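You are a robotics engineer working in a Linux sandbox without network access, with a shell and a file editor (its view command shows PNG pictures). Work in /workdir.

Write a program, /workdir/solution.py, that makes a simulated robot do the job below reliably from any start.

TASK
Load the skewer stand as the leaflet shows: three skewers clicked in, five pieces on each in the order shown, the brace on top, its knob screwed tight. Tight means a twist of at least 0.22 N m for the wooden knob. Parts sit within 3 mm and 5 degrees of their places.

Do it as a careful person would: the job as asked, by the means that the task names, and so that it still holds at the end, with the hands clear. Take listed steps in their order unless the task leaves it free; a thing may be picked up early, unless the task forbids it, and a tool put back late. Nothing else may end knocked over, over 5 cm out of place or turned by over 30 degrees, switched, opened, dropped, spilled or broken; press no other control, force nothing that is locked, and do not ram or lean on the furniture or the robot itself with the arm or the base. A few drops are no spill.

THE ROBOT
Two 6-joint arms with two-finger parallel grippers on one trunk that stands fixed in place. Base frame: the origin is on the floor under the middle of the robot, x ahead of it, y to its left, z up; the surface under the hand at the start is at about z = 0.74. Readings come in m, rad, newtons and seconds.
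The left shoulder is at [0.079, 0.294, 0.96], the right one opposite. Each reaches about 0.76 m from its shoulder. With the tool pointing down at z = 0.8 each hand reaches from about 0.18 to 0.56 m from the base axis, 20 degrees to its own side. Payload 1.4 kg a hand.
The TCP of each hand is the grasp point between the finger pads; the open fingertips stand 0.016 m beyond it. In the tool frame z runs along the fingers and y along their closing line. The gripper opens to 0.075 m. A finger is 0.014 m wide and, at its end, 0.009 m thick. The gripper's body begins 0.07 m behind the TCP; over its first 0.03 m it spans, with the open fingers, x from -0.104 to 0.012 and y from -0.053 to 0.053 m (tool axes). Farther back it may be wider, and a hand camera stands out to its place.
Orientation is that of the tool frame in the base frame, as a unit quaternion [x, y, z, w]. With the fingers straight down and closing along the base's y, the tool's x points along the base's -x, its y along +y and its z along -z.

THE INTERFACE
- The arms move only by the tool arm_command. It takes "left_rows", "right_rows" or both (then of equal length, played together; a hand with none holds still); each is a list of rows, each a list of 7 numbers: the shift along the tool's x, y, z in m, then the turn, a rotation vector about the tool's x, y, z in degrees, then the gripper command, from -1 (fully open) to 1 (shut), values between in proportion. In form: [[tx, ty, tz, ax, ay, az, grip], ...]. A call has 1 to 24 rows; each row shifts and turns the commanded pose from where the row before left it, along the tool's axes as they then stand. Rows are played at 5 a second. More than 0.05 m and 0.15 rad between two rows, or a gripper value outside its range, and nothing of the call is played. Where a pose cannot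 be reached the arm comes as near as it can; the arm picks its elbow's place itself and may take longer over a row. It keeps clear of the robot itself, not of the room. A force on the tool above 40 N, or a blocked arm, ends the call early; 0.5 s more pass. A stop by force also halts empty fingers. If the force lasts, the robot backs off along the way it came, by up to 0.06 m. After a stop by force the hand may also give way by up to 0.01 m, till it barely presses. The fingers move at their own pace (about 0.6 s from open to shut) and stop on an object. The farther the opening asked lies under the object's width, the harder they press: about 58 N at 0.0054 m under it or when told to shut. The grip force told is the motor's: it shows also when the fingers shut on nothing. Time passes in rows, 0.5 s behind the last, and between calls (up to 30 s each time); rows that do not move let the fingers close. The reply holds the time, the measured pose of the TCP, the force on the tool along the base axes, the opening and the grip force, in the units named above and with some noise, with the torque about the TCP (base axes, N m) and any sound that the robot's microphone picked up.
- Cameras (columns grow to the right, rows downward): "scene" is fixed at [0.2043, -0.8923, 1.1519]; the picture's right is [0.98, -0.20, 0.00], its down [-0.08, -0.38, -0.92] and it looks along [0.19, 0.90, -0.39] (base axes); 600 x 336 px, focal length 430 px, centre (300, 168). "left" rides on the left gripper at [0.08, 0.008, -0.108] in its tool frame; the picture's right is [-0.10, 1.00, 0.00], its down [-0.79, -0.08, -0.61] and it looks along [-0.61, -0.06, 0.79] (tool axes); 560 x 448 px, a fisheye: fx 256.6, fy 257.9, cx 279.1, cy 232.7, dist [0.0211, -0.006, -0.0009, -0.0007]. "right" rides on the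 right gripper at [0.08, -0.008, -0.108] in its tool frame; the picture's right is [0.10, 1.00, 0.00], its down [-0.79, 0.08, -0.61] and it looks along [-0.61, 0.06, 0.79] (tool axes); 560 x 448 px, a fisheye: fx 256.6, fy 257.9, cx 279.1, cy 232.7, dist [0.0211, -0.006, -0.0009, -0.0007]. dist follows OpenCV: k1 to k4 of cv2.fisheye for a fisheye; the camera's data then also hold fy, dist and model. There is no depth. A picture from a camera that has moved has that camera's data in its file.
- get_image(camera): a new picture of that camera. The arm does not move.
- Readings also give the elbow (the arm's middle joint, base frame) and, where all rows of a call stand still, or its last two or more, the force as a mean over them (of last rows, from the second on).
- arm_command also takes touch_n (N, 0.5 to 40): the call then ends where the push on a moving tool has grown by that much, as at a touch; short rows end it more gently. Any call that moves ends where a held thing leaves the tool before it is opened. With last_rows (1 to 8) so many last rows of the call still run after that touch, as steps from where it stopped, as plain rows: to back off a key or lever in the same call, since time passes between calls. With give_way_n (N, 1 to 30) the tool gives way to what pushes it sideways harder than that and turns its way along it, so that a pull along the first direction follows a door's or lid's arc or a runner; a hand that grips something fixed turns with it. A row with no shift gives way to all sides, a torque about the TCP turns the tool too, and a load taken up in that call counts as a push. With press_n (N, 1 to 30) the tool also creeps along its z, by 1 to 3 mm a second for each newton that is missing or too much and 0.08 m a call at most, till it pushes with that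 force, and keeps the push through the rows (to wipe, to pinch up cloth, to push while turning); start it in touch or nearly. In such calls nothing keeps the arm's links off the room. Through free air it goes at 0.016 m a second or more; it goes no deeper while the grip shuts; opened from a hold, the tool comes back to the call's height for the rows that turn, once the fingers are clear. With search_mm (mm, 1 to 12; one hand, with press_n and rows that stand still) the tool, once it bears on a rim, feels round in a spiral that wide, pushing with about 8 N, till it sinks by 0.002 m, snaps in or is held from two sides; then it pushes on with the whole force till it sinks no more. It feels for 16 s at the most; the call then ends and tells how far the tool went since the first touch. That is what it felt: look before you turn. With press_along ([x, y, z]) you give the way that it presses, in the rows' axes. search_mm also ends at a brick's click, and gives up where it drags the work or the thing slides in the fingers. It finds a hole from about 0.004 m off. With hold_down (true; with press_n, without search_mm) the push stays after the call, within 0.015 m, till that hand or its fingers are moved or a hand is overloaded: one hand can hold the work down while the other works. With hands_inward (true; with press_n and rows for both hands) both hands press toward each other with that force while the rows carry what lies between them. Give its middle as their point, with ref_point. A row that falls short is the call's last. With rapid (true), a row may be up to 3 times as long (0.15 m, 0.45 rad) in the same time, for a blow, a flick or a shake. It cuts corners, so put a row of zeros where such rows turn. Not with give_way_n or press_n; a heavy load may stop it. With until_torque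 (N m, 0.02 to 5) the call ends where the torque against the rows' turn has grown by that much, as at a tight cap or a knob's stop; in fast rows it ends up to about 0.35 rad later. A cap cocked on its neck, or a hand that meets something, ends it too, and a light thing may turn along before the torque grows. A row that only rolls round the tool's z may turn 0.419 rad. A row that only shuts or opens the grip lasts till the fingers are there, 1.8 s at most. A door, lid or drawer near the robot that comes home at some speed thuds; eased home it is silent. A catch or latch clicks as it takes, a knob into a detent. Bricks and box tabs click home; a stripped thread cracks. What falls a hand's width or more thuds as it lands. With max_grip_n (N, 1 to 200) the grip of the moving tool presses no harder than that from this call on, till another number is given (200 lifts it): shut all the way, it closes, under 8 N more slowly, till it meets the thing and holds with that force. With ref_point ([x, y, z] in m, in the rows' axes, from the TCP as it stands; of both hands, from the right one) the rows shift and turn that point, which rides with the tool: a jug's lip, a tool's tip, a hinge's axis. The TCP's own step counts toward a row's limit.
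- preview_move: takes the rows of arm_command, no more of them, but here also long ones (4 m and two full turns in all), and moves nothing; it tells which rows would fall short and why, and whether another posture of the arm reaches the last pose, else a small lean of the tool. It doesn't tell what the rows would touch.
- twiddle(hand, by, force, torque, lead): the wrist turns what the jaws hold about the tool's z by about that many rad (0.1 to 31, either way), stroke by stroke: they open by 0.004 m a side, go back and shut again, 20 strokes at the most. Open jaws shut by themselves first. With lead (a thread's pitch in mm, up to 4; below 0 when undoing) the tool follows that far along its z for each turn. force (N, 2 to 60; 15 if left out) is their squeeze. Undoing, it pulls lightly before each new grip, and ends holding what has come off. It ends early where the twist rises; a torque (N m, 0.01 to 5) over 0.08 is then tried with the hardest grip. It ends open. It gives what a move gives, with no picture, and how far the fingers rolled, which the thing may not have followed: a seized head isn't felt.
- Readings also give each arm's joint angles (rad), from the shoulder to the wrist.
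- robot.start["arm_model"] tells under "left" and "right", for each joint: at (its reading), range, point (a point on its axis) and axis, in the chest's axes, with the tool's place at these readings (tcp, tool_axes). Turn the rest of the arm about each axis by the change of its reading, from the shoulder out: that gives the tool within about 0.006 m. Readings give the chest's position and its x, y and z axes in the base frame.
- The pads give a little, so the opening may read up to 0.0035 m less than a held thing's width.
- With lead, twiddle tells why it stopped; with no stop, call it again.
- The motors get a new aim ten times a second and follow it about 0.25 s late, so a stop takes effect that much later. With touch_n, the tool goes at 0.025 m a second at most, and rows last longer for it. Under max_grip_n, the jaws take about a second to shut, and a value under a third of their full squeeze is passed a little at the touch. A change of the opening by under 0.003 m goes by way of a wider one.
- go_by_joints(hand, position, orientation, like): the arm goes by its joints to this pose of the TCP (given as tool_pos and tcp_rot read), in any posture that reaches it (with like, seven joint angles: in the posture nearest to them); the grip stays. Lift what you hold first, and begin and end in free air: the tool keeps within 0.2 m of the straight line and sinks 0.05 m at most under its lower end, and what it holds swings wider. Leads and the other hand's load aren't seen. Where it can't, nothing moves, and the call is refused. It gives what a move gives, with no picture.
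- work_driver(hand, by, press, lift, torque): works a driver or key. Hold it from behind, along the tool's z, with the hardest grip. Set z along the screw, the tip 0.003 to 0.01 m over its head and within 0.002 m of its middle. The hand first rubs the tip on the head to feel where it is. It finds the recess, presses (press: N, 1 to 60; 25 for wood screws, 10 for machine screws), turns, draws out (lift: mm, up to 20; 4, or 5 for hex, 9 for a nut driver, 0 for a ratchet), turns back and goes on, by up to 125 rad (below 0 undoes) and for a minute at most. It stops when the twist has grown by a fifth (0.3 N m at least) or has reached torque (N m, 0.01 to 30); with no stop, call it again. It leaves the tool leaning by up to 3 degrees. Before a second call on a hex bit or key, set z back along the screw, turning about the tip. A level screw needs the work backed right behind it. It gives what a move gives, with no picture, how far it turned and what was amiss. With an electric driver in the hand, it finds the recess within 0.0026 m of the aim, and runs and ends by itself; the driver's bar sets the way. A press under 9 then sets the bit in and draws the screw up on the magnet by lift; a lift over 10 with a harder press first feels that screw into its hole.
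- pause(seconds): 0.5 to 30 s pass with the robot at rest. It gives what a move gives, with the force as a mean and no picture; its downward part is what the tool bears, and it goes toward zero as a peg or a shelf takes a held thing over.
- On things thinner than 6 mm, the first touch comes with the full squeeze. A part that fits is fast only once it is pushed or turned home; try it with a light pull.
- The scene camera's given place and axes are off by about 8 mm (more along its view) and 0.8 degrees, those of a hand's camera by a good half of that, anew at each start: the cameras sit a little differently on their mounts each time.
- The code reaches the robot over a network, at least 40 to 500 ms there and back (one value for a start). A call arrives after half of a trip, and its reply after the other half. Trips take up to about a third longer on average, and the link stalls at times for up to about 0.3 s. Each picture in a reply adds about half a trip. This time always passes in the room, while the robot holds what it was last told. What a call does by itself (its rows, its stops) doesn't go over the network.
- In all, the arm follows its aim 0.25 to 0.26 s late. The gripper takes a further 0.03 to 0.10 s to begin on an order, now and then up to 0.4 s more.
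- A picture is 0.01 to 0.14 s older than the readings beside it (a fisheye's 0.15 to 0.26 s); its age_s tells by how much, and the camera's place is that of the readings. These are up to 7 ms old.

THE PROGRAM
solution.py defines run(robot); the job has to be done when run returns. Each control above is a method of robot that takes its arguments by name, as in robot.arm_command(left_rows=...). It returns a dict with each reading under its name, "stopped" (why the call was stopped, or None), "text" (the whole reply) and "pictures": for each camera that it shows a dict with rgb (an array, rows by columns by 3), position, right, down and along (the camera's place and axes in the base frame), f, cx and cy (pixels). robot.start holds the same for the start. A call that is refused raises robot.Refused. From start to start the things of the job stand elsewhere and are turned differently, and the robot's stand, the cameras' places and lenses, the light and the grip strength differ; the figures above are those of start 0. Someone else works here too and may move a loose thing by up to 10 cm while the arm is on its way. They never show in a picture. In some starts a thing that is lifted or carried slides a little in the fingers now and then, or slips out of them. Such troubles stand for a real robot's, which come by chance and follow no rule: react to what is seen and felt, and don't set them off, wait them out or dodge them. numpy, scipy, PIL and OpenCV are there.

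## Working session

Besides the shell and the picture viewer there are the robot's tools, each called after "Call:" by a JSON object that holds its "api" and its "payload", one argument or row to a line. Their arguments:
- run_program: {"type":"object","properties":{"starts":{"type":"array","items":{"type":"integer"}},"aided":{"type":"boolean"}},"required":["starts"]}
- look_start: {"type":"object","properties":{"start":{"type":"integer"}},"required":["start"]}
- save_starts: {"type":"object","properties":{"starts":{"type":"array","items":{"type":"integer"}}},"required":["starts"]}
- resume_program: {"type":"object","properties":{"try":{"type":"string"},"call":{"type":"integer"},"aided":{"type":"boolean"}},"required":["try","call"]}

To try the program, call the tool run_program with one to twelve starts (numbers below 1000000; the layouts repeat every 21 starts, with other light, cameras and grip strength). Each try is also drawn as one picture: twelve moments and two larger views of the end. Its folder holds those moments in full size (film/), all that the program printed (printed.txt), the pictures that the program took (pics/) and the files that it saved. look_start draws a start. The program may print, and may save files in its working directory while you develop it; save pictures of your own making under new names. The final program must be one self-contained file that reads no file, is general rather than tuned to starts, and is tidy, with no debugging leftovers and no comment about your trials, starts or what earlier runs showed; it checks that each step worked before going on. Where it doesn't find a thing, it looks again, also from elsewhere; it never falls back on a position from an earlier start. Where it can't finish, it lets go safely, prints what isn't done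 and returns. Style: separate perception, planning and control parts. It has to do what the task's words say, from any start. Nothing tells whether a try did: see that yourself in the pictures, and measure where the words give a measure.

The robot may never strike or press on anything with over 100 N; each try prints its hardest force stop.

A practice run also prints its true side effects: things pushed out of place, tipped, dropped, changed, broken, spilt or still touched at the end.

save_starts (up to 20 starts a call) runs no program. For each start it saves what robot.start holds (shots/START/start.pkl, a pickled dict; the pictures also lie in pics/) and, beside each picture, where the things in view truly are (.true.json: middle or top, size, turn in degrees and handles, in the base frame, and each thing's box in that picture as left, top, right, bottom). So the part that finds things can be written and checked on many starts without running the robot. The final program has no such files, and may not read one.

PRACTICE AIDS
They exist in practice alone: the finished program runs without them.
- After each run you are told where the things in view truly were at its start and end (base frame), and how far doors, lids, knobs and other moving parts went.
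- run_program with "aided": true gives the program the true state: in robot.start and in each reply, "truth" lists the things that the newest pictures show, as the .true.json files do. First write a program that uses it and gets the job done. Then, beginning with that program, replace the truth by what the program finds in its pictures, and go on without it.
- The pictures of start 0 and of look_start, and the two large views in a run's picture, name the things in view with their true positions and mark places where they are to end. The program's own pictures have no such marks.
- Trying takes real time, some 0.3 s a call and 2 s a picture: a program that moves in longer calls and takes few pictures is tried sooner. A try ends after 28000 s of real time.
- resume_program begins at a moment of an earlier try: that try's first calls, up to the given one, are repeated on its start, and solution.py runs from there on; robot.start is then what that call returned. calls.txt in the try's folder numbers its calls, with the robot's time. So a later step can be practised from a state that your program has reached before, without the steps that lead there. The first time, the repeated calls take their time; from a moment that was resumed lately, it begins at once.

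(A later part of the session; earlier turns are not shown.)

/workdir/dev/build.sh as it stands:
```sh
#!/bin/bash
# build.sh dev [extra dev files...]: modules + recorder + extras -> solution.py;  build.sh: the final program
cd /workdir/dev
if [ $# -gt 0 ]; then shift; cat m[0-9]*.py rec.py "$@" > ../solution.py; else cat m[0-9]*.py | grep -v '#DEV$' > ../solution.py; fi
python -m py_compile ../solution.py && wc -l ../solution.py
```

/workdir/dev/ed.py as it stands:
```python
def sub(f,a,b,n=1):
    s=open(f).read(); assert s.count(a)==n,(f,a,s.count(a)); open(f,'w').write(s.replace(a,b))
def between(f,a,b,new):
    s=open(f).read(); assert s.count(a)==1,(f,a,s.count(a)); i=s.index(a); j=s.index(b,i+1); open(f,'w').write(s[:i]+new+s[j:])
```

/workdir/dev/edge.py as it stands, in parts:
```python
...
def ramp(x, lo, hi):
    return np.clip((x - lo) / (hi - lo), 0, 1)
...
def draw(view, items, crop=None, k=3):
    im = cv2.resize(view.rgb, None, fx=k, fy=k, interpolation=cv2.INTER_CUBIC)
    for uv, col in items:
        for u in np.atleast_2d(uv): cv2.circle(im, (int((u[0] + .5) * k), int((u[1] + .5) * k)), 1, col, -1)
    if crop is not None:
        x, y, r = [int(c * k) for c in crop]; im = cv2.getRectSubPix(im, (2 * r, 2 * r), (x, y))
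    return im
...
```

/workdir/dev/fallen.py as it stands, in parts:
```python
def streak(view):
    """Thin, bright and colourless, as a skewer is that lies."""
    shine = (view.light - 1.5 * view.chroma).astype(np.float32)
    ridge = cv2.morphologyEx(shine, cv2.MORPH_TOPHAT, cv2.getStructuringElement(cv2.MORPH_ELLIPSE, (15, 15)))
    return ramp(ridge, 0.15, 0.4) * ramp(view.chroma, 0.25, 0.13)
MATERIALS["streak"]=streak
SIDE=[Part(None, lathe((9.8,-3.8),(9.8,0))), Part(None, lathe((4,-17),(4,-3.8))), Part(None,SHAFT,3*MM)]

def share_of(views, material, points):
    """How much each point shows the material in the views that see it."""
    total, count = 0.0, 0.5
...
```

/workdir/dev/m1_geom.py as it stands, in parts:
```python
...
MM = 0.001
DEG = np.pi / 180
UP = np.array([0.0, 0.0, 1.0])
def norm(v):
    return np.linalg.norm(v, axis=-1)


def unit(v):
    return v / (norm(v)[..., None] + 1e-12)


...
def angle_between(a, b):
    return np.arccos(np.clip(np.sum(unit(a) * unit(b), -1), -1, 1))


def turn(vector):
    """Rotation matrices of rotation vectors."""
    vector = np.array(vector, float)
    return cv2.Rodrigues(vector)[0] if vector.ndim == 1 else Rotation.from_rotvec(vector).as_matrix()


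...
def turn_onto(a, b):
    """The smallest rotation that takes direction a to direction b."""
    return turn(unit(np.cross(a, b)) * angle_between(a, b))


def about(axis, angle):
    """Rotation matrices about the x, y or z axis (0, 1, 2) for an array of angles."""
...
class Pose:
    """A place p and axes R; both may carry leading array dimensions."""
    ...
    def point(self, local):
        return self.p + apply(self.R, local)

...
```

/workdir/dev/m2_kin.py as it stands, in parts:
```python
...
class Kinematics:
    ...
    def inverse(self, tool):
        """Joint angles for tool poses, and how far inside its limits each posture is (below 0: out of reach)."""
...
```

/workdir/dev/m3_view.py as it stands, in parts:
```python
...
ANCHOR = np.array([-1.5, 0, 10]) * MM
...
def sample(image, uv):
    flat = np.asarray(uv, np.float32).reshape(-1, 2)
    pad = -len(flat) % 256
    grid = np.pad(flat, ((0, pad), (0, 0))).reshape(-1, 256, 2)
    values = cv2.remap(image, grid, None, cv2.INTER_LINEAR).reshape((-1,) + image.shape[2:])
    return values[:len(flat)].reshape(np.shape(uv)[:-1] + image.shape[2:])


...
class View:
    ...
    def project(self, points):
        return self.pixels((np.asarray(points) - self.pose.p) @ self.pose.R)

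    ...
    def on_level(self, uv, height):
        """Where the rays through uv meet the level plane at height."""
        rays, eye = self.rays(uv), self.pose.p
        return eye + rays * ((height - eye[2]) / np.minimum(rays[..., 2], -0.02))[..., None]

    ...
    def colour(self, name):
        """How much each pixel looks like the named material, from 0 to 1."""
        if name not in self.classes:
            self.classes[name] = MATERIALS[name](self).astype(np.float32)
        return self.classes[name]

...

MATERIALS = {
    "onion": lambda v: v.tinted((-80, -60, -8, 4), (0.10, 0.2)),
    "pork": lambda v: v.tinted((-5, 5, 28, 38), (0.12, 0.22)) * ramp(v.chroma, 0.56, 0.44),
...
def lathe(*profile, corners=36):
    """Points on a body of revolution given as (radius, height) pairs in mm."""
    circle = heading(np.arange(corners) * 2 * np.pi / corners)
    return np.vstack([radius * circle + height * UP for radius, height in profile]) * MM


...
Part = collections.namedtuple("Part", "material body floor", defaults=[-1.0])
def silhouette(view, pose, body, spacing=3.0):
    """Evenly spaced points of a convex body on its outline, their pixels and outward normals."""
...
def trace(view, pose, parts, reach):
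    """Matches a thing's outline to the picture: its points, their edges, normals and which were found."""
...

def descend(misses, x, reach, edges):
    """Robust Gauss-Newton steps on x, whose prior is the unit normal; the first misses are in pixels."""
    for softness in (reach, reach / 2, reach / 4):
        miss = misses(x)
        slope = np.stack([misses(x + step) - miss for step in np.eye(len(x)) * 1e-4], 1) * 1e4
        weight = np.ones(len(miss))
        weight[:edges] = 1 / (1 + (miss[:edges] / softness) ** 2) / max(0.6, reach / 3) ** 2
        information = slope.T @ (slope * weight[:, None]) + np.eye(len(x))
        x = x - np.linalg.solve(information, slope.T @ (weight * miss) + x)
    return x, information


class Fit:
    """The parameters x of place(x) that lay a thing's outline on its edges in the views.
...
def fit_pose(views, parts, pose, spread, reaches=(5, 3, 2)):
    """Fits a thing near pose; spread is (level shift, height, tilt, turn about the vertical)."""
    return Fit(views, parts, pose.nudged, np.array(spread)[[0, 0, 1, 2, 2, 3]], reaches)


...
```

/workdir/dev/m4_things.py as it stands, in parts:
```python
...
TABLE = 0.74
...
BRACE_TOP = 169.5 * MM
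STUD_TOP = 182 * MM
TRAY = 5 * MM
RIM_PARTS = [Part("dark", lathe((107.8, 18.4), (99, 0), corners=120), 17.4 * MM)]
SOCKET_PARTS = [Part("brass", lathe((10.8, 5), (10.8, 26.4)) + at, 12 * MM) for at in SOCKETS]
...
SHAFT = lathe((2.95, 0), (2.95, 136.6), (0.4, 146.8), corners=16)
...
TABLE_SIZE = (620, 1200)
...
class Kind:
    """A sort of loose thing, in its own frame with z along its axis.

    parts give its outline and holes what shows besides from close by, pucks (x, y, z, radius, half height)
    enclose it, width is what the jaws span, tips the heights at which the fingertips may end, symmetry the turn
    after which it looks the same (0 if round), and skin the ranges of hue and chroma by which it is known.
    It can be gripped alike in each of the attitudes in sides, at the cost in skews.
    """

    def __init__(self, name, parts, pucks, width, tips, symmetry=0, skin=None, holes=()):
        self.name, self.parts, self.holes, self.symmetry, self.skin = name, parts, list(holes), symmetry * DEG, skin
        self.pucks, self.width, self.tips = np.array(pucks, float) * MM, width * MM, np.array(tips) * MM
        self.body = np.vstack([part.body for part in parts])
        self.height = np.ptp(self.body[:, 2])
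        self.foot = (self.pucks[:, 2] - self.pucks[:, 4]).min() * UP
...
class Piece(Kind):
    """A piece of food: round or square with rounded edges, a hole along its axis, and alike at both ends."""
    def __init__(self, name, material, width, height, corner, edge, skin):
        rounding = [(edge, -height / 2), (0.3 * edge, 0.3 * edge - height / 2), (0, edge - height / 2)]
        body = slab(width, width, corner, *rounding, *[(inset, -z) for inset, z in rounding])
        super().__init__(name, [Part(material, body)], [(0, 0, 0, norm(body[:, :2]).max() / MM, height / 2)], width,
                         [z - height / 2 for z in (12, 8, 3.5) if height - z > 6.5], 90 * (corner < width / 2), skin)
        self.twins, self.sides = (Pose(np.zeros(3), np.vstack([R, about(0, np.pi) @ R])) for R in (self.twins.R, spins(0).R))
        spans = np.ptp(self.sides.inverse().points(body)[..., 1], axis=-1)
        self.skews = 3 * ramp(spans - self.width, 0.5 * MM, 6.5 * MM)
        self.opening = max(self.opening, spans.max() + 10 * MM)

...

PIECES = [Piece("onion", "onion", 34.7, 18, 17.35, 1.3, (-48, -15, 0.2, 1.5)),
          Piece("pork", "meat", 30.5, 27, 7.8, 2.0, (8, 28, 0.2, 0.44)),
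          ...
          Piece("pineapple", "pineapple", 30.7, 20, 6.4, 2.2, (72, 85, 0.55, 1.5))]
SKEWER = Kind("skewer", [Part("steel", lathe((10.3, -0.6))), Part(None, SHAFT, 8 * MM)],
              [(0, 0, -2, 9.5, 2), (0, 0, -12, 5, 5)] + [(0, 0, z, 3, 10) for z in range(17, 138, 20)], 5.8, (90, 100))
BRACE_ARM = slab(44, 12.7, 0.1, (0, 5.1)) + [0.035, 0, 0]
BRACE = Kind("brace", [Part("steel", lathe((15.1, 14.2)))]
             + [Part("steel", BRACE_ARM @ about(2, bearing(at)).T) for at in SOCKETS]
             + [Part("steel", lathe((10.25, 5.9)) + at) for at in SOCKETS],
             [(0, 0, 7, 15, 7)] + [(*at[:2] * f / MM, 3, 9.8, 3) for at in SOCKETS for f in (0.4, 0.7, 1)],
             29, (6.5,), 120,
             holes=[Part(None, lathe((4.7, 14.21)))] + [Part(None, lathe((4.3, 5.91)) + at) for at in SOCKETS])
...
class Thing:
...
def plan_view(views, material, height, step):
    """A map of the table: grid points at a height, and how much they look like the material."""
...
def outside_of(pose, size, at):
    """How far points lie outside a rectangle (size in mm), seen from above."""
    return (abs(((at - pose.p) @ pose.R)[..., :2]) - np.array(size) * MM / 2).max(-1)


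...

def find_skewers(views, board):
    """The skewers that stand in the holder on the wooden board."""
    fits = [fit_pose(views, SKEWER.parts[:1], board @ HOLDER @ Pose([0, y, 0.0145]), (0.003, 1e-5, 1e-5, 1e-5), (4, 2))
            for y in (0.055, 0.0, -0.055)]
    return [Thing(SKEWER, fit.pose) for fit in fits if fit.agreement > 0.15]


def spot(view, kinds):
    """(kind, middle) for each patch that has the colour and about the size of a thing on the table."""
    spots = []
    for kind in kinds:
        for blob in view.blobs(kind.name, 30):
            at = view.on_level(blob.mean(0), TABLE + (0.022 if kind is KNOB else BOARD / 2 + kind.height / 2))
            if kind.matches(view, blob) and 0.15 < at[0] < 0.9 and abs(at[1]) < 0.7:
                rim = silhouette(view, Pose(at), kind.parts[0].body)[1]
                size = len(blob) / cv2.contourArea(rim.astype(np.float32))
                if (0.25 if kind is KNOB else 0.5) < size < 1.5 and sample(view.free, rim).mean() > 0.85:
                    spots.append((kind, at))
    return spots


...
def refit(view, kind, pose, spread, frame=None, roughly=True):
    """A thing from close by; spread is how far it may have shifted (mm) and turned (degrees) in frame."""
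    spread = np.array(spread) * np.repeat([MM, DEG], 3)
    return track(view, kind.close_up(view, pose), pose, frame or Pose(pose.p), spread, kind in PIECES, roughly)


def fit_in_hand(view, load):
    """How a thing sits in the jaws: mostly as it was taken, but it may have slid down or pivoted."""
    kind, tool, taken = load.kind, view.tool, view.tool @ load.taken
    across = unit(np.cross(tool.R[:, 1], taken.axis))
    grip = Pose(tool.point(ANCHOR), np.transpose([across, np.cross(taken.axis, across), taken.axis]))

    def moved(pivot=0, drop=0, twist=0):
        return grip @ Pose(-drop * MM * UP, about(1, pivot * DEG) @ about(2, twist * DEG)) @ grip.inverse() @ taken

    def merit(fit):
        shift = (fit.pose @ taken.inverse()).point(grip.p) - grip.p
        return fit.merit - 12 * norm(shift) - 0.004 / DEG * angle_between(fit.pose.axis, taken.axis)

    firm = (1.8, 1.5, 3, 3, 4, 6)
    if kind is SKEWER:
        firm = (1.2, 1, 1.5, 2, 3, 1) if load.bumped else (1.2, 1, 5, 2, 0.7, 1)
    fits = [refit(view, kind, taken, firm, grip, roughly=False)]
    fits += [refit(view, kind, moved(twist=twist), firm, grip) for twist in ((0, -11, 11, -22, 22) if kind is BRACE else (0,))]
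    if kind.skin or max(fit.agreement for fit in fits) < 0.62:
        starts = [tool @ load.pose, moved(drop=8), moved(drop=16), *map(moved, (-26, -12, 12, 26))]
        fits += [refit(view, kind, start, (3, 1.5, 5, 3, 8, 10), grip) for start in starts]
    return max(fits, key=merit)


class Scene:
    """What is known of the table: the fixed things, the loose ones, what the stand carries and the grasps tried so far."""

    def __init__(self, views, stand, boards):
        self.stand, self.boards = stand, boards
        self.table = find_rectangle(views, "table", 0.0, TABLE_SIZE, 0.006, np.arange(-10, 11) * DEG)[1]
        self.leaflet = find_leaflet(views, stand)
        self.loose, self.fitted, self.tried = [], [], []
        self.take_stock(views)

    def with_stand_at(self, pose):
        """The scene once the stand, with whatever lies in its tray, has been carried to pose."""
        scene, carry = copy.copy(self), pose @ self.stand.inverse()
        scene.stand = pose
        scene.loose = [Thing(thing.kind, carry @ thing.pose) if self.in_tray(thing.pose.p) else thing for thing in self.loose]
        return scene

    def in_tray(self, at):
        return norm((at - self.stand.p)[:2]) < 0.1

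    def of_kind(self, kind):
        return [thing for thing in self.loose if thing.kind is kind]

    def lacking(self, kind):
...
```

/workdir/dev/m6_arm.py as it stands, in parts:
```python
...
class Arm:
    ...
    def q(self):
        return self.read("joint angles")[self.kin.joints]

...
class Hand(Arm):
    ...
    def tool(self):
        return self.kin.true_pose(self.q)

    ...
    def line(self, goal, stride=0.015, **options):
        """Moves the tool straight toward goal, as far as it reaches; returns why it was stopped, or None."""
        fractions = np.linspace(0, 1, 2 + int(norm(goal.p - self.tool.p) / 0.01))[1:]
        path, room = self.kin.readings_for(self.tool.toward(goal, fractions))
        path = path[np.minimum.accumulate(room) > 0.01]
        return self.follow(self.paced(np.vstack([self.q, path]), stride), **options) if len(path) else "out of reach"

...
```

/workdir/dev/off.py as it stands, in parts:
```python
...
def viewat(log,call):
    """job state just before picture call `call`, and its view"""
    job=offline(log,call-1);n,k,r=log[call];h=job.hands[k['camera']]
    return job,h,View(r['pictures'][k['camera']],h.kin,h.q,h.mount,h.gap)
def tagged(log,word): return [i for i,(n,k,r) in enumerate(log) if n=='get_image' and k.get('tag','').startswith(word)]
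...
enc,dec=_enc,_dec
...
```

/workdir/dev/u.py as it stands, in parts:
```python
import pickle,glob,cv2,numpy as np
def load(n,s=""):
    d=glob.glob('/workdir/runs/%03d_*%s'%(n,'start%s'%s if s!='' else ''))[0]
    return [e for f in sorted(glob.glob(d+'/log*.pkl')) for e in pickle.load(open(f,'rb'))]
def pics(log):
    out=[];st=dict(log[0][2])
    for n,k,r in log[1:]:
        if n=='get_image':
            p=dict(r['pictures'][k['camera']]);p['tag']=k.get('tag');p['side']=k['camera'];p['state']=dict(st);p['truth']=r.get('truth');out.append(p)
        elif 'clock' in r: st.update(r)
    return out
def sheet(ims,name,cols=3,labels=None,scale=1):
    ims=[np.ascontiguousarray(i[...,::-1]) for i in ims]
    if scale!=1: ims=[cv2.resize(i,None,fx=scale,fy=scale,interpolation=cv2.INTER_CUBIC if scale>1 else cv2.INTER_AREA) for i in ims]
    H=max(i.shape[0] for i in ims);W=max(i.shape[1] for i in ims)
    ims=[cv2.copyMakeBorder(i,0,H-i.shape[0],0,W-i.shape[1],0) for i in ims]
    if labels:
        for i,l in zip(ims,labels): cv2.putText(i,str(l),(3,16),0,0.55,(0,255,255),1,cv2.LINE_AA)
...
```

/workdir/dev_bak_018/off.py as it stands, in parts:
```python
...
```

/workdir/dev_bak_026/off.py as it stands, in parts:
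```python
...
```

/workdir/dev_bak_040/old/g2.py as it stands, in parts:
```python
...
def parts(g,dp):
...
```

View /workdir/v/a.png

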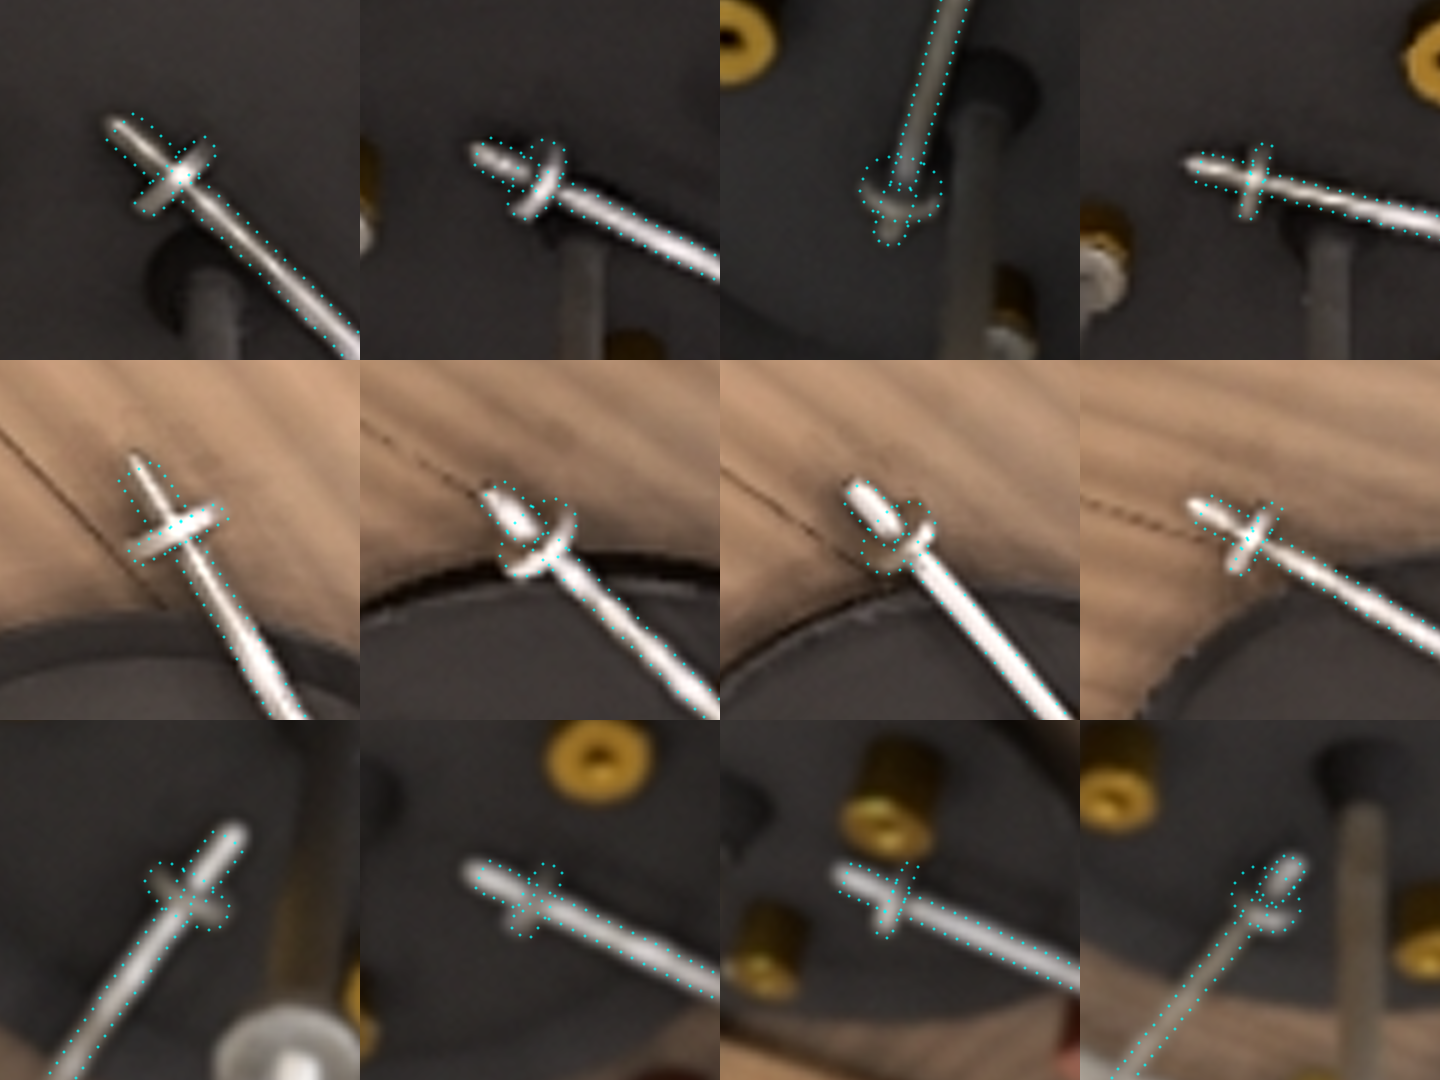

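```bash
cd /workdir/dev; cat > _a.py <<'E'
from off import *
from u import *
ims=[]
SIDE=[Part(None, lathe((10.2,-4),(10.2,0))), Part(None, lathe((1.5,-19.5),(2.95,-17),(2.95,-4),corners=16)), Part(None,SHAFT,3*MM)]
log=load(41,438)
for c in (36,44,53,61,88):
    job,h,v=viewat(log,c);load_=h.load;tool=v.tool;taken=tool@load_.taken
    across = unit(np.cross(tool.R[:, 1], taken.axis))
    grip = Pose(tool.point(ANCHOR), np.transpose([across, np.cross(taken.axis, across), taken.axis]))
    def moved(pivot=0, drop=0): return grip @ Pose([0,0,0],about(1, pivot * DEG))@Pose(-drop * MM * UP) @ grip.inverse() @ taken
    print(c)
    for P in (SKEWER.parts,SIDE):
      res=[]
      for drop in (0,8,16,24,32):
        best=None
        for piv in range(-60,9,3):
            st=moved(piv,drop)
            f=Fit([v],[p._replace(material=None) for p in P],lambda x:grip@Pose(x[:3],turn(x[3:]))@grip.inverse()@st,np.array([.5,1,.5,2,2,.1])*np.repeat([MM,DEG],3),(5,3,2))
            if best is None or f.agreement>best[0]: best=(f.agreement,piv+f.x[4]/DEG,f)
        res.append('%d: piv %.1f %.2f'%(drop,best[1],best[0]))
        if P is SIDE and c==36: ims.append(draw(v,[(silhouette(v,best[2].pose,q.body,3)[1],(0,255,255)) for q in P],(*v.project(best[2].pose.p),28),6))
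      print('  ',res)
sheet(ims,'a',5)
E
python _a.py
```

```text
36
   ['0: piv 8.2 0.75', '8: piv 5.2 0.81', '16: piv 2.6 0.86', '24: piv 0.3 0.89', '32: piv -1.5 0.86']
   ['0: piv 6.5 0.74', '8: piv 4.0 0.78', '16: piv 1.9 0.81', '24: piv -0.1 0.83', '32: piv -1.9 0.85']
44
   ['0: piv 1.6 0.66', '8: piv 6.4 0.65', '16: piv 8.0 0.68', '24: piv 6.2 0.72', '32: piv 8.4 0.80']
   ['0: piv 1.7 0.62', '8: piv 6.6 0.65', '16: piv 7.1 0.67', '24: piv 6.6 0.72', '32: piv 7.9 0.81']
53
   ['0: piv -24.1 0.60', '8: piv -27.5 0.56', '16: piv -27.0 0.60', '24: piv -31.3 0.55', '32: piv -28.9 0.63']
   ['0: piv -23.4 0.62', '8: piv -26.9 0.60', '16: piv -26.7 0.57', '24: piv -24.9 0.57', '32: piv -29.0 0.64']
61
   ['0: piv -44.7 0.64', '8: piv -44.7 0.60', '16: piv -48.8 0.54', '24: piv -42.2 0.60', '32: piv -40.2 0.64']
   ['0: piv -48.7 0.61', '8: piv -45.0 0.61', '16: piv -48.8 0.56', '24: piv -42.4 0.62', '32: piv -40.5 0.64']
88
   ['0: piv 0.0 0.74', '8: piv 2.0 0.74', '16: piv 2.5 0.75', '24: piv 2.2 0.74', '32: piv -0.5 0.75']
   ['0: piv 1.5 0.74', '8: piv -0.8 0.77', '16: piv -2.9 0.76', '24: piv 2.2 0.74', '32: piv 2.5 0.76']
```

View /workdir/v/a.png

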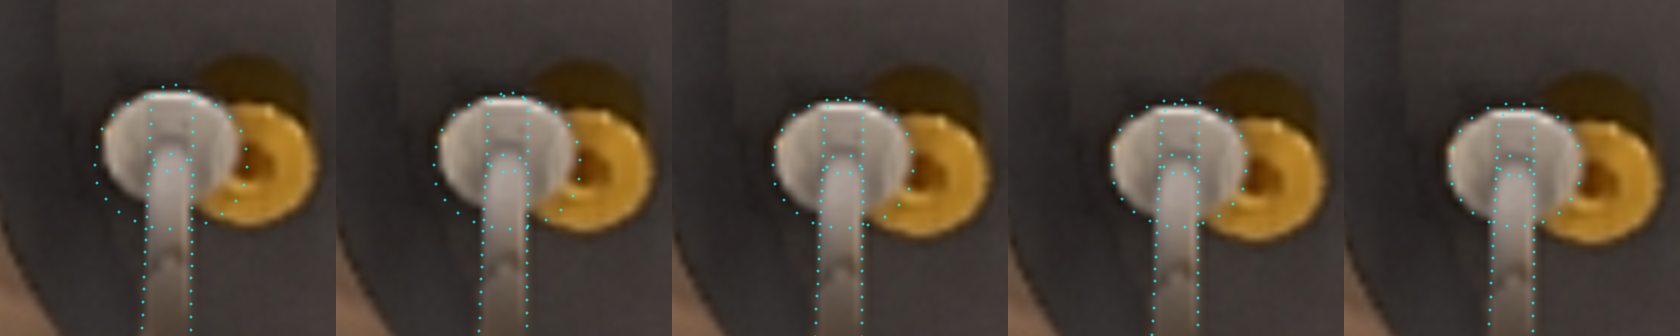

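```bash
cd /workdir/dev; cat > _e.py <<'E'
from ed import *
sub('m3_view.py','''MATERIALS = {
''','''def streak(view):
    """Thin, bright and colourless, as a skewer is unless it stands upright."""
    shine = (view.light - 1.5 * view.chroma).astype(np.float32)
    ridge = cv2.morphologyEx(shine, cv2.MORPH_TOPHAT, cv2.getStructuringElement(cv2.MORPH_ELLIPSE, (15, 15)))
    return ramp(ridge, 0.15, 0.4) * ramp(view.chroma, 0.25, 0.13)


MATERIALS = {
    "streak": streak,
''')
f='m4_things.py'
sub(f,'''STUD_TOP = 182 * MM
''','''STUD_TOP = 182 * MM
THREAD = 7.5 * MM
''')
sub(f,'''enclose it, width is what the jaws span, tips the heights at which the fingertips may end, symmetry the turn
    after which it looks the same (0 if round), and skin the ranges of hue and chroma by which it is known.
''','''enclose it, width is what the jaws span, tips the heights at which the fingertips may end (the best first), symmetry
    the turn after which it looks the same (0 if round), and skin the ranges of hue and chroma by which it is known.
''')
sub(f,'for z in (12, 8, 3.5) if','for z in (3.5, 8, 12) if')
sub(f,'''PIECES = [Piece("onion"''','''class Skewer(Kind):
    """From its tip's side a skewer shows the top of its collar; from elsewhere the collar's edge and the foot as well."""

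    PROFILE = [Part(None, lathe((10.2, -4), (10.2, 0))), Part(None, lathe((1.5, -19.5), (2.95, -17), (2.95, -4), corners=16)),
               Part(None, SHAFT, 3 * MM)]

    def end_on(self, view, pose):
        return unit(view.pose.p - pose.p) @ pose.axis > 0.7

    def close_up(self, view, pose):
        return self.parts if self.end_on(view, pose) else self.PROFILE


PIECES = [Piece("onion"''')
between(f,'SKEWER = Kind("skewer"','BRACE_ARM =','''SKEWER = Skewer("skewer", [Part("steel", lathe((10.3, -0.6))), Part(None, SHAFT, 8 * MM)],
                [(0, 0, -2, 9.5, 2), (0, 0, -12, 5, 5)] + [(0, 0, z, 3, 5) for z in range(5, 143, 10)], 5.8,
                (90, 100, 115, 60, 40, 22))
''')
between(f,'def find_skewers(views, board):','def spot(view, kinds):','''def find_standing(views, places):
    """The skewers whose collars show at any of the places."""
    fits = [fit_pose(views, SKEWER.parts[:1], place, (0.003, 1e-5, 1e-5, 1e-5), (4, 2)) for place in places]
    return [Thing(SKEWER, fit.pose) for fit in fits if fit.agreement > 0.15]


def share_of(views, material, points):
    """How much each point shows the material in the views that see it, the near ones counting most."""
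    total, weights = 0.0, 0.5
    for view in views:
        uv = view.project(points)
        weight = (sample(view.free, uv) > 0.99) * np.minimum(0.3 / norm(points - view.pose.p), 1) ** 4
        total, weights = total + weight * sample(view.colour(material), uv), weights + weight
    return total / weights


def steel_lines(views, table):
    """(share, middle, direction) of lines as long as a skewer: each streak in a view, at the heights that suit the others."""
    heights, lines = TABLE + np.r_[3:42:3, 42:170:8] * MM, []
    pairs = np.array([pair for pair in itertools.product(heights, heights) if min(pair) < TABLE + 0.06])
    for view in views:
        grid, plan = plan_view([view], "streak", 0.01, 0.002)
        mask = (plan > 0.5) & (outside_of(table, TABLE_SIZE, grid) < 0)
        segments = cv2.HoughLinesP(mask.astype(np.uint8), 1, DEG, 35, minLineLength=35, maxLineGap=4)
        for j, i, n, m in np.reshape([] if segments is None else segments, (-1, 4)):
            ends = view.on_level(view.project(grid[[i, m], [j, n]]), pairs)
            a, b = ends[share_of(views, "streak", np.linspace(ends[:, 0], ends[:, 1], 12)).mean(0).argmax()]
            run = (a + b) / 2 + np.outer(np.arange(-50, 51) * 0.003, unit(b - a))
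            shares = np.convolve(share_of(views, "streak", run), np.full(53, 1 / 53), "same")
            lines.append((shares.max(), run[shares.argmax()], unit(b - a)))
    return sorted(lines, key=lambda line: -line[0])


def find_fallen(views, table):
    """The skewers that lie or lean anywhere on the table, the clearest first."""
    def fit_at(pose, parts, spread):
        return Fit(views, parts, lambda x: pose @ Pose(x[:3], turn(x[3:])), np.array(spread) * np.repeat([MM, DEG], 3))

    def collar_at(middle, axis):
        shaft = fit_at(Pose(middle - 0.063 * axis, turn_onto(UP, axis)), SKEWER.PROFILE, (3, 3, 1, 2, 2, 1)).pose
        return max((fit_at(shaft @ Pose(slide * MM * UP), SKEWER.PROFILE[:2], (1, 1, 6, 0.1, 0.1, 1))
                    for slide in range(-32, 33, 8)), key=lambda fit: fit.agreement)

    tried, fits = [], []
    for share, middle, axis in steel_lines(views, table):
        if share > 0.4 and len(tried) < 6 and all(norm(middle - other) > 0.02 for other in tried):
            tried.append(middle)
            collar = max((collar_at(middle, way) for way in (axis, -axis)), key=lambda fit: fit.agreement)
            fits.append(fit_at(collar.pose, SKEWER.PROFILE, (2, 2, 2, 2, 2, 1)))
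            print('    line %.2f' % share, fits[-1].pose.p / MM, fits[-1].pose.axis, 'collar %.2f agree %.2f' % (collar.agreement, fits[-1].agreement))  #DEV
    poses = []
    for fit in sorted(fits, key=lambda fit: -fit.agreement):
        if fit.agreement > 0.55 and all(norm(np.cross(pose.axis, fit.pose.points(SHAFT) - pose.p)).max() > 0.025 for pose in poses):
            poses.append(fit.pose)
    return [Thing(SKEWER, pose) for pose in poses]


''')
between(f,'''    firm = (1.8, 1.5, 3, 3, 4, 6)''','''class Scene:''','''    if kind is SKEWER:
        return fit_held_skewer(view, load, grip, moved)
    firm = (1.8, 1.5, 3, 3, 4, 6)
    fits = [refit(view, kind, taken, firm, grip, roughly=False)]
    fits += [refit(view, kind, moved(twist=twist), firm, grip) for twist in ((0, -11, 11, -22, 22) if kind is BRACE else (0,))]
    if kind.skin or max(fit.agreement for fit in fits) < 0.62:
        starts = [tool @ load.pose, moved(drop=8), moved(drop=16), *map(moved, (-26, -12, 12, 26))]
        fits += [refit(view, kind, start, (3, 1.5, 5, 3, 8, 10), grip) for start in starts]
    return max(fits, key=merit)


def fit_held_skewer(view, load, grip, moved):
    """A skewer hangs straight and slides down, and pivots only if its foot is caught.

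    Its shaft looks the same either way, so the fits are rated by the collar alone.
    """
    def rated(pivot, drop, spread, roughly=True):
        fit = refit(view, SKEWER, moved(pivot, drop), spread, grip, roughly)
        fit.agreement = agreement(view, fit.pose, SKEWER.close_up(view, fit.pose)[0]._replace(material=None))
        fit.merit = fit.agreement - 0.003 * abs(drop) - 0.1 * (pivot != 0) - 0.002 * abs(pivot)
        return fit

    deep = 1.2 if SKEWER.end_on(view, moved()) else 3
    firm = (deep, 1, 1.5, 2, 3, 1) if load.bumped else (deep, 1, 5, 2, 0.7, 1)
    fits = [rated(0, 0, firm, roughly=False), rated(0, 0, firm)]
    if max(fit.agreement for fit in fits) < 0.75:
        fits += [rated(0, drop, (deep, 1, 5, 2, 0.7, 1)) for drop in range(8, 49, 8)]
    if max(fit.agreement for fit in fits) < 0.6:
        fits += [rated(pivot, drop, (deep, 1, 4, 2, 3, 1)) for pivot in range(-42, 67, 4) for drop in (0, 12, 24)]
    return max(fits, key=lambda fit: fit.merit)


''')
sub('m3_view.py','''def descend(misses''','''def agreement(view, pose, part):
    """The share of a part's outline that lies on edges."""
    points, edge, normal, found = trace(view, pose, [part], 2)
    misses = np.sum((view.project(pose.points(points)) - edge) * normal, 1)[found]
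    return np.sum(np.exp(-(misses / 1.2) ** 2)) / max(len(found), 12)


def descend(misses''')
E
cat ed.py; python _e.py; ./build.sh dev; cat lib.py | head -5; cat t84.py | head -30
```

```text
def sub(f,a,b,n=1):
    s=open(f).read(); assert s.count(a)==n,(f,a,s.count(a)); open(f,'w').write(s.replace(a,b))
def between(f,a,b,new):
    s=open(f).read(); assert s.count(a)==1,(f,a,s.count(a)); i=s.index(a); j=s.index(b,i+1); open(f,'w').write(s[:i]+new+s[j:])
2522 ../solution.py
import glob as _g
for _f in sorted(_g.glob('/workdir/dev/m[0-9]*.py')): exec(compile(open(_f).read(),_f,'exec'))
from u import *
import time
np.set_printoptions(suppress=True,precision=3,linewidth=200)
from ih import *
import sys
want=eval(sys.argv[1]);ims=[];lab=[]
for s,c,v,load in cases():
    if (s,c) in want:
        f=fit_in_hand(v,load);tk=v.tool@load.taken;k=load.kind
        items=[(silhouette(v,tk,p.body)[1],(0,255,255)) for p in k.close_up(v,tk)[:1]]+[(silhouette(v,f.pose,p.body)[1],(255,0,0)) for p in k.close_up(v,f.pose)]
        v.image=255*(v.image/255)**0.7
        ims.append(draw(v,items,(*v.project(f.pose.p),50 if k is not SKEWER else 35),4 if k is not SKEWER else 6));lab.append('%d %d %.2f gap %.1f'%(s,c,f.agreement,v.gap/MM))
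sheet(ims,'a',4,lab)
```

```bash
cd /workdir/dev; cat > t90.py <<'E'
from off import *
import sys,re
# in-hand skewer fits against the logged ones
A=[]
for d in sorted(glob.glob('/workdir/runs/0[34]*_start*')):
    r,s=map(int,re.findall(r'(\d+)_start(\d+)',d)[0])
    if r<37 or not glob.glob(d+'/log_00.pkl'): continue
    log=[e for f in sorted(glob.glob(d+'/log*.pkl'))[:2] for e in pickle.load(open(f,'rb'))]
    for c in tagged(log,'over skewer'):
        if c>len(log)-3 or (s==438 and c>100): continue
        job,h,v=viewat(log,c);f=fit_in_hand(v,h.load);old=v.tool@dec(log[c+1][1]['snap']['hands'][h.side]['load']).pose
        tk=v.tool@h.load.taken
        diff=(f.pose.point(SKEWER.foot)-old.point(SKEWER.foot))/MM;A.append(f.agreement)
        if norm(diff[:2])>0.7 or f.agreement<0.7: print(r,s,c,'hold %.0f'%(np.arcsin(-h.load.taken.R[0,2])/DEG),'agree %.2f'%f.agreement,'diff',diff.round(1),'slide %.0f pivot %.0f'%((f.pose.inverse().point(v.tool.point(ANCHOR))-tk.inverse().point(v.tool.point(ANCHOR)))[2]/MM,angle_between(f.pose.axis,tk.axis)/DEG))
print(len(A),np.percentile(A,[0,2,5,10,25,50,75]))
E
time python t90.py
```

```text
37 223 76 hold 10 agree 0.90 diff [-0.9 -1.9  3.9] slide 6 pivot 0
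37 223 92 hold 9 agree 0.88 diff [-0.6 -1.1  2.1] slide -0 pivot 0
37 226 54 hold 11 agree 0.87 diff [-0.8 -1.4  2.5] slide 0 pivot 0
39 219 34 hold 25 agree 0.93 diff [ 0.6  0.4 -1.1] slide 1 pivot 1
39 219 47 hold 25 agree 0.87 diff [ 0.9  0.6 -1.3] slide 1 pivot 11
39 219 54 hold 36 agree 0.80 diff [-40.5 -22.1 -13.7] slide 16 pivot 25
39 219 61 hold 36 agree 0.80 diff [-11.2  -5.5 -14. ] slide 18 pivot 22
39 219 70 hold 49 agree 0.95 diff [-13.7  -7.6 -23.2] slide 26 pivot 21
39 219 73 hold 49 agree 0.62 diff [ 16.3   9.5 -11.3] slide 13 pivot 1
40 303 57 hold 24 agree 0.90 diff [-0.8 -0.9  1.5] slide -1 pivot 1
40 303 59 hold 24 agree 0.92 diff [-0.5 -0.6  1.1] slide -1 pivot 1
40 304 80 hold 21 agree 0.65 diff [ 12.2   7.6 -16.6] slide 16 pivot 1
40 304 83 hold 21 agree 0.73 diff [  0.3   0.7 -15.1] slide 15 pivot 1
40 304 87 hold 21 agree 0.73 diff [ -8.2  -4.  -16.4] slide 15 pivot 1
40 304 91 hold 21 agree 0.69 diff [ 10.2   6.4 -18.4] slide 15 pivot 1
40 304 97 hold 21 agree 0.69 diff [  3.7   2.3 -14. ] slide 15 pivot 1
41 422 53 hold 27 agree 0.89 diff [-1.9 -1.3  2.4] slide -2 pivot 0
41 422 76 hold 25 agree 0.54 diff [-25.5 -22.    9. ] slide -2 pivot 17
41 432 78 hold 18 agree 0.92 diff [ 0.5  0.7 -1.3] slide -0 pivot 0
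41 437 81 hold 25 agree 0.61 diff [ 1.4  1.5 -2.6] slide 5 pivot 1
41 438 36 hold 19 agree 0.90 diff [ 11.6   3.3 -19.3] slide 22 pivot 1
41 438 44 hold 19 agree 0.89 diff [ 12.    4.  -17.4] slide 24 pivot 12
41 438 53 hold 19 agree 0.71 diff [-12.2  -4.9 -25.6] slide 23 pivot 40
41 438 61 hold 19 agree 0.37 diff [54.3 21.5 12.6] slide -3 pivot 2
41 438 69 hold 19 agree 0.44 diff [  4.9 -13.2 -62.4] slide 54 pivot 2
41 438 88 hold 4 agree 0.29 diff [ 0.  -1.2 -6.5] slide 6 pivot 0
41 438 95 hold 4 agree 0.28 diff [ -3.5  -4.3 -20.1] slide 20 pivot 1
198 [0.28  0.534 0.71  0.843 0.883 0.913 0.931]
real	0m28.407s
user	0m27.668s
sys	0m0.521s
```

```bash
cd /workdir/dev; cat > t91.py <<'E'
from off import *
import sys
ims=[];lab=[]
for r,s,calls in eval(sys.argv[1]):
  log=load(r,s)
  for c in calls:
    job,h,v=viewat(log,c);f=fit_in_hand(v,h.load);tk=v.tool@h.load.taken
    v.image=255*(v.image/255)**0.7
    ims.append(draw(v,[(silhouette(v,tk,SKEWER.close_up(v,tk)[0].body)[1],(0,255,255))]+[(silhouette(v,f.pose,p.body)[1],(255,0,0)) for p in SKEWER.close_up(v,f.pose)],(*(v.project(f.pose.p)+v.project(tk.p))/2,42),4));lab.append('%d %d %.2f'%(s,c,f.agreement))
sheet(ims,'a',5,lab)
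E
python t91.py "[(39,219,[34,47,54,70,73]),(40,304,[80,91]),(41,422,[76]),(41,437,[81]),(37,223,[76])]"; sed -n 19,60p ../runs/039_start219/printed.txt | grep -v "      aim" | cut -c1-120
```

```text
[24 32s] skewer right [ 564.2  -301.28  774.5 ] to [398.42 -73.   770.5 ] cost 0.25 tilt 25 hold 25
    ways ['1: 0.53']
    examine [-0.94 -0.58  1.28] tilt 1 agree 0.53
    at [-1.06 -1.42  1.47] [-0.41  0.18  0.06] agree 0.69 short [-0.53  0.1  -2.13]
    gap 4.4 held [-0.38 -0.72 -2.2 ]
    in hand [ 1.37  0.88 -0.96] [0.47 0.08 0.72] agree 0.64
    stand [0.74 2.01 1.67] [ 0.01  0.25 -0.1 ] agree 0.81
    miss [6.77 4.83] height 17.9 lean 0.9
    in hand [1.07 0.94 0.52] [0.46 0.17 0.01] agree 0.58
    stand [0.13 2.55 0.94] [-0.    0.31 -0.05] agree 0.77
    miss [-1.06 -0.74] height 6.9 lean 0.1
    dipped -1.8 off [2.75 1.28] F [-0.2  0.   6.8]
    lowered -0.7 of 28.0 off [20.6  13.95] F [-1.1 -0.6 12.5] gap 4.4
    lowered -3.1 of 28.0 off [21.59 14.1 ] F [-1.8 -1.8  9.6] gap 4.4
    in hand [ 16.92  -0.48 -11.03] [-0.13 -1.05  0.49] agree 0.48
    stand [0.2  0.96 1.27] [-0.09  0.35 -0.11] agree 0.76
    miss [-1.8  -2.26] height 6.9 lean 1.9
    dipped -2.7 off [2.75 2.22] F [-2.5 -2.3  7.8]
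    lowered -0.6 of 28.0 off [24.84 15.74] F [-2.4 -0.9  9.7] gap 4.3
    lowered -2.8 of 28.0 off [27.97 18.48] F [-1.4 -1.7  8.1] gap 4.3
    in hand [-0.05  0.82 -1.29] [0.36 0.21 0.04] agree 0.23
    stand [0.66 0.61 1.59] [-0.1   0.37 -0.29] agree 0.72
    miss [-27.87 -15.15] height 7.2 lean 9.8
    in hand [ 19.58   0.06 -18.35] [  0.05 -13.59  -0.02] agree 0.86
    stand [0.48 0.61 1.52] [-0.11  0.31 -0.12] agree 0.81
    miss [27.54 14.94] height 10.2 lean 12.8
    in hand [ 19.28   0.05 -15.45] [0.16 0.65 0.61] agree 0.30
    stand [-0.08  0.07  0.31] [-0.17  0.35 -0.34] agree 0.74
```

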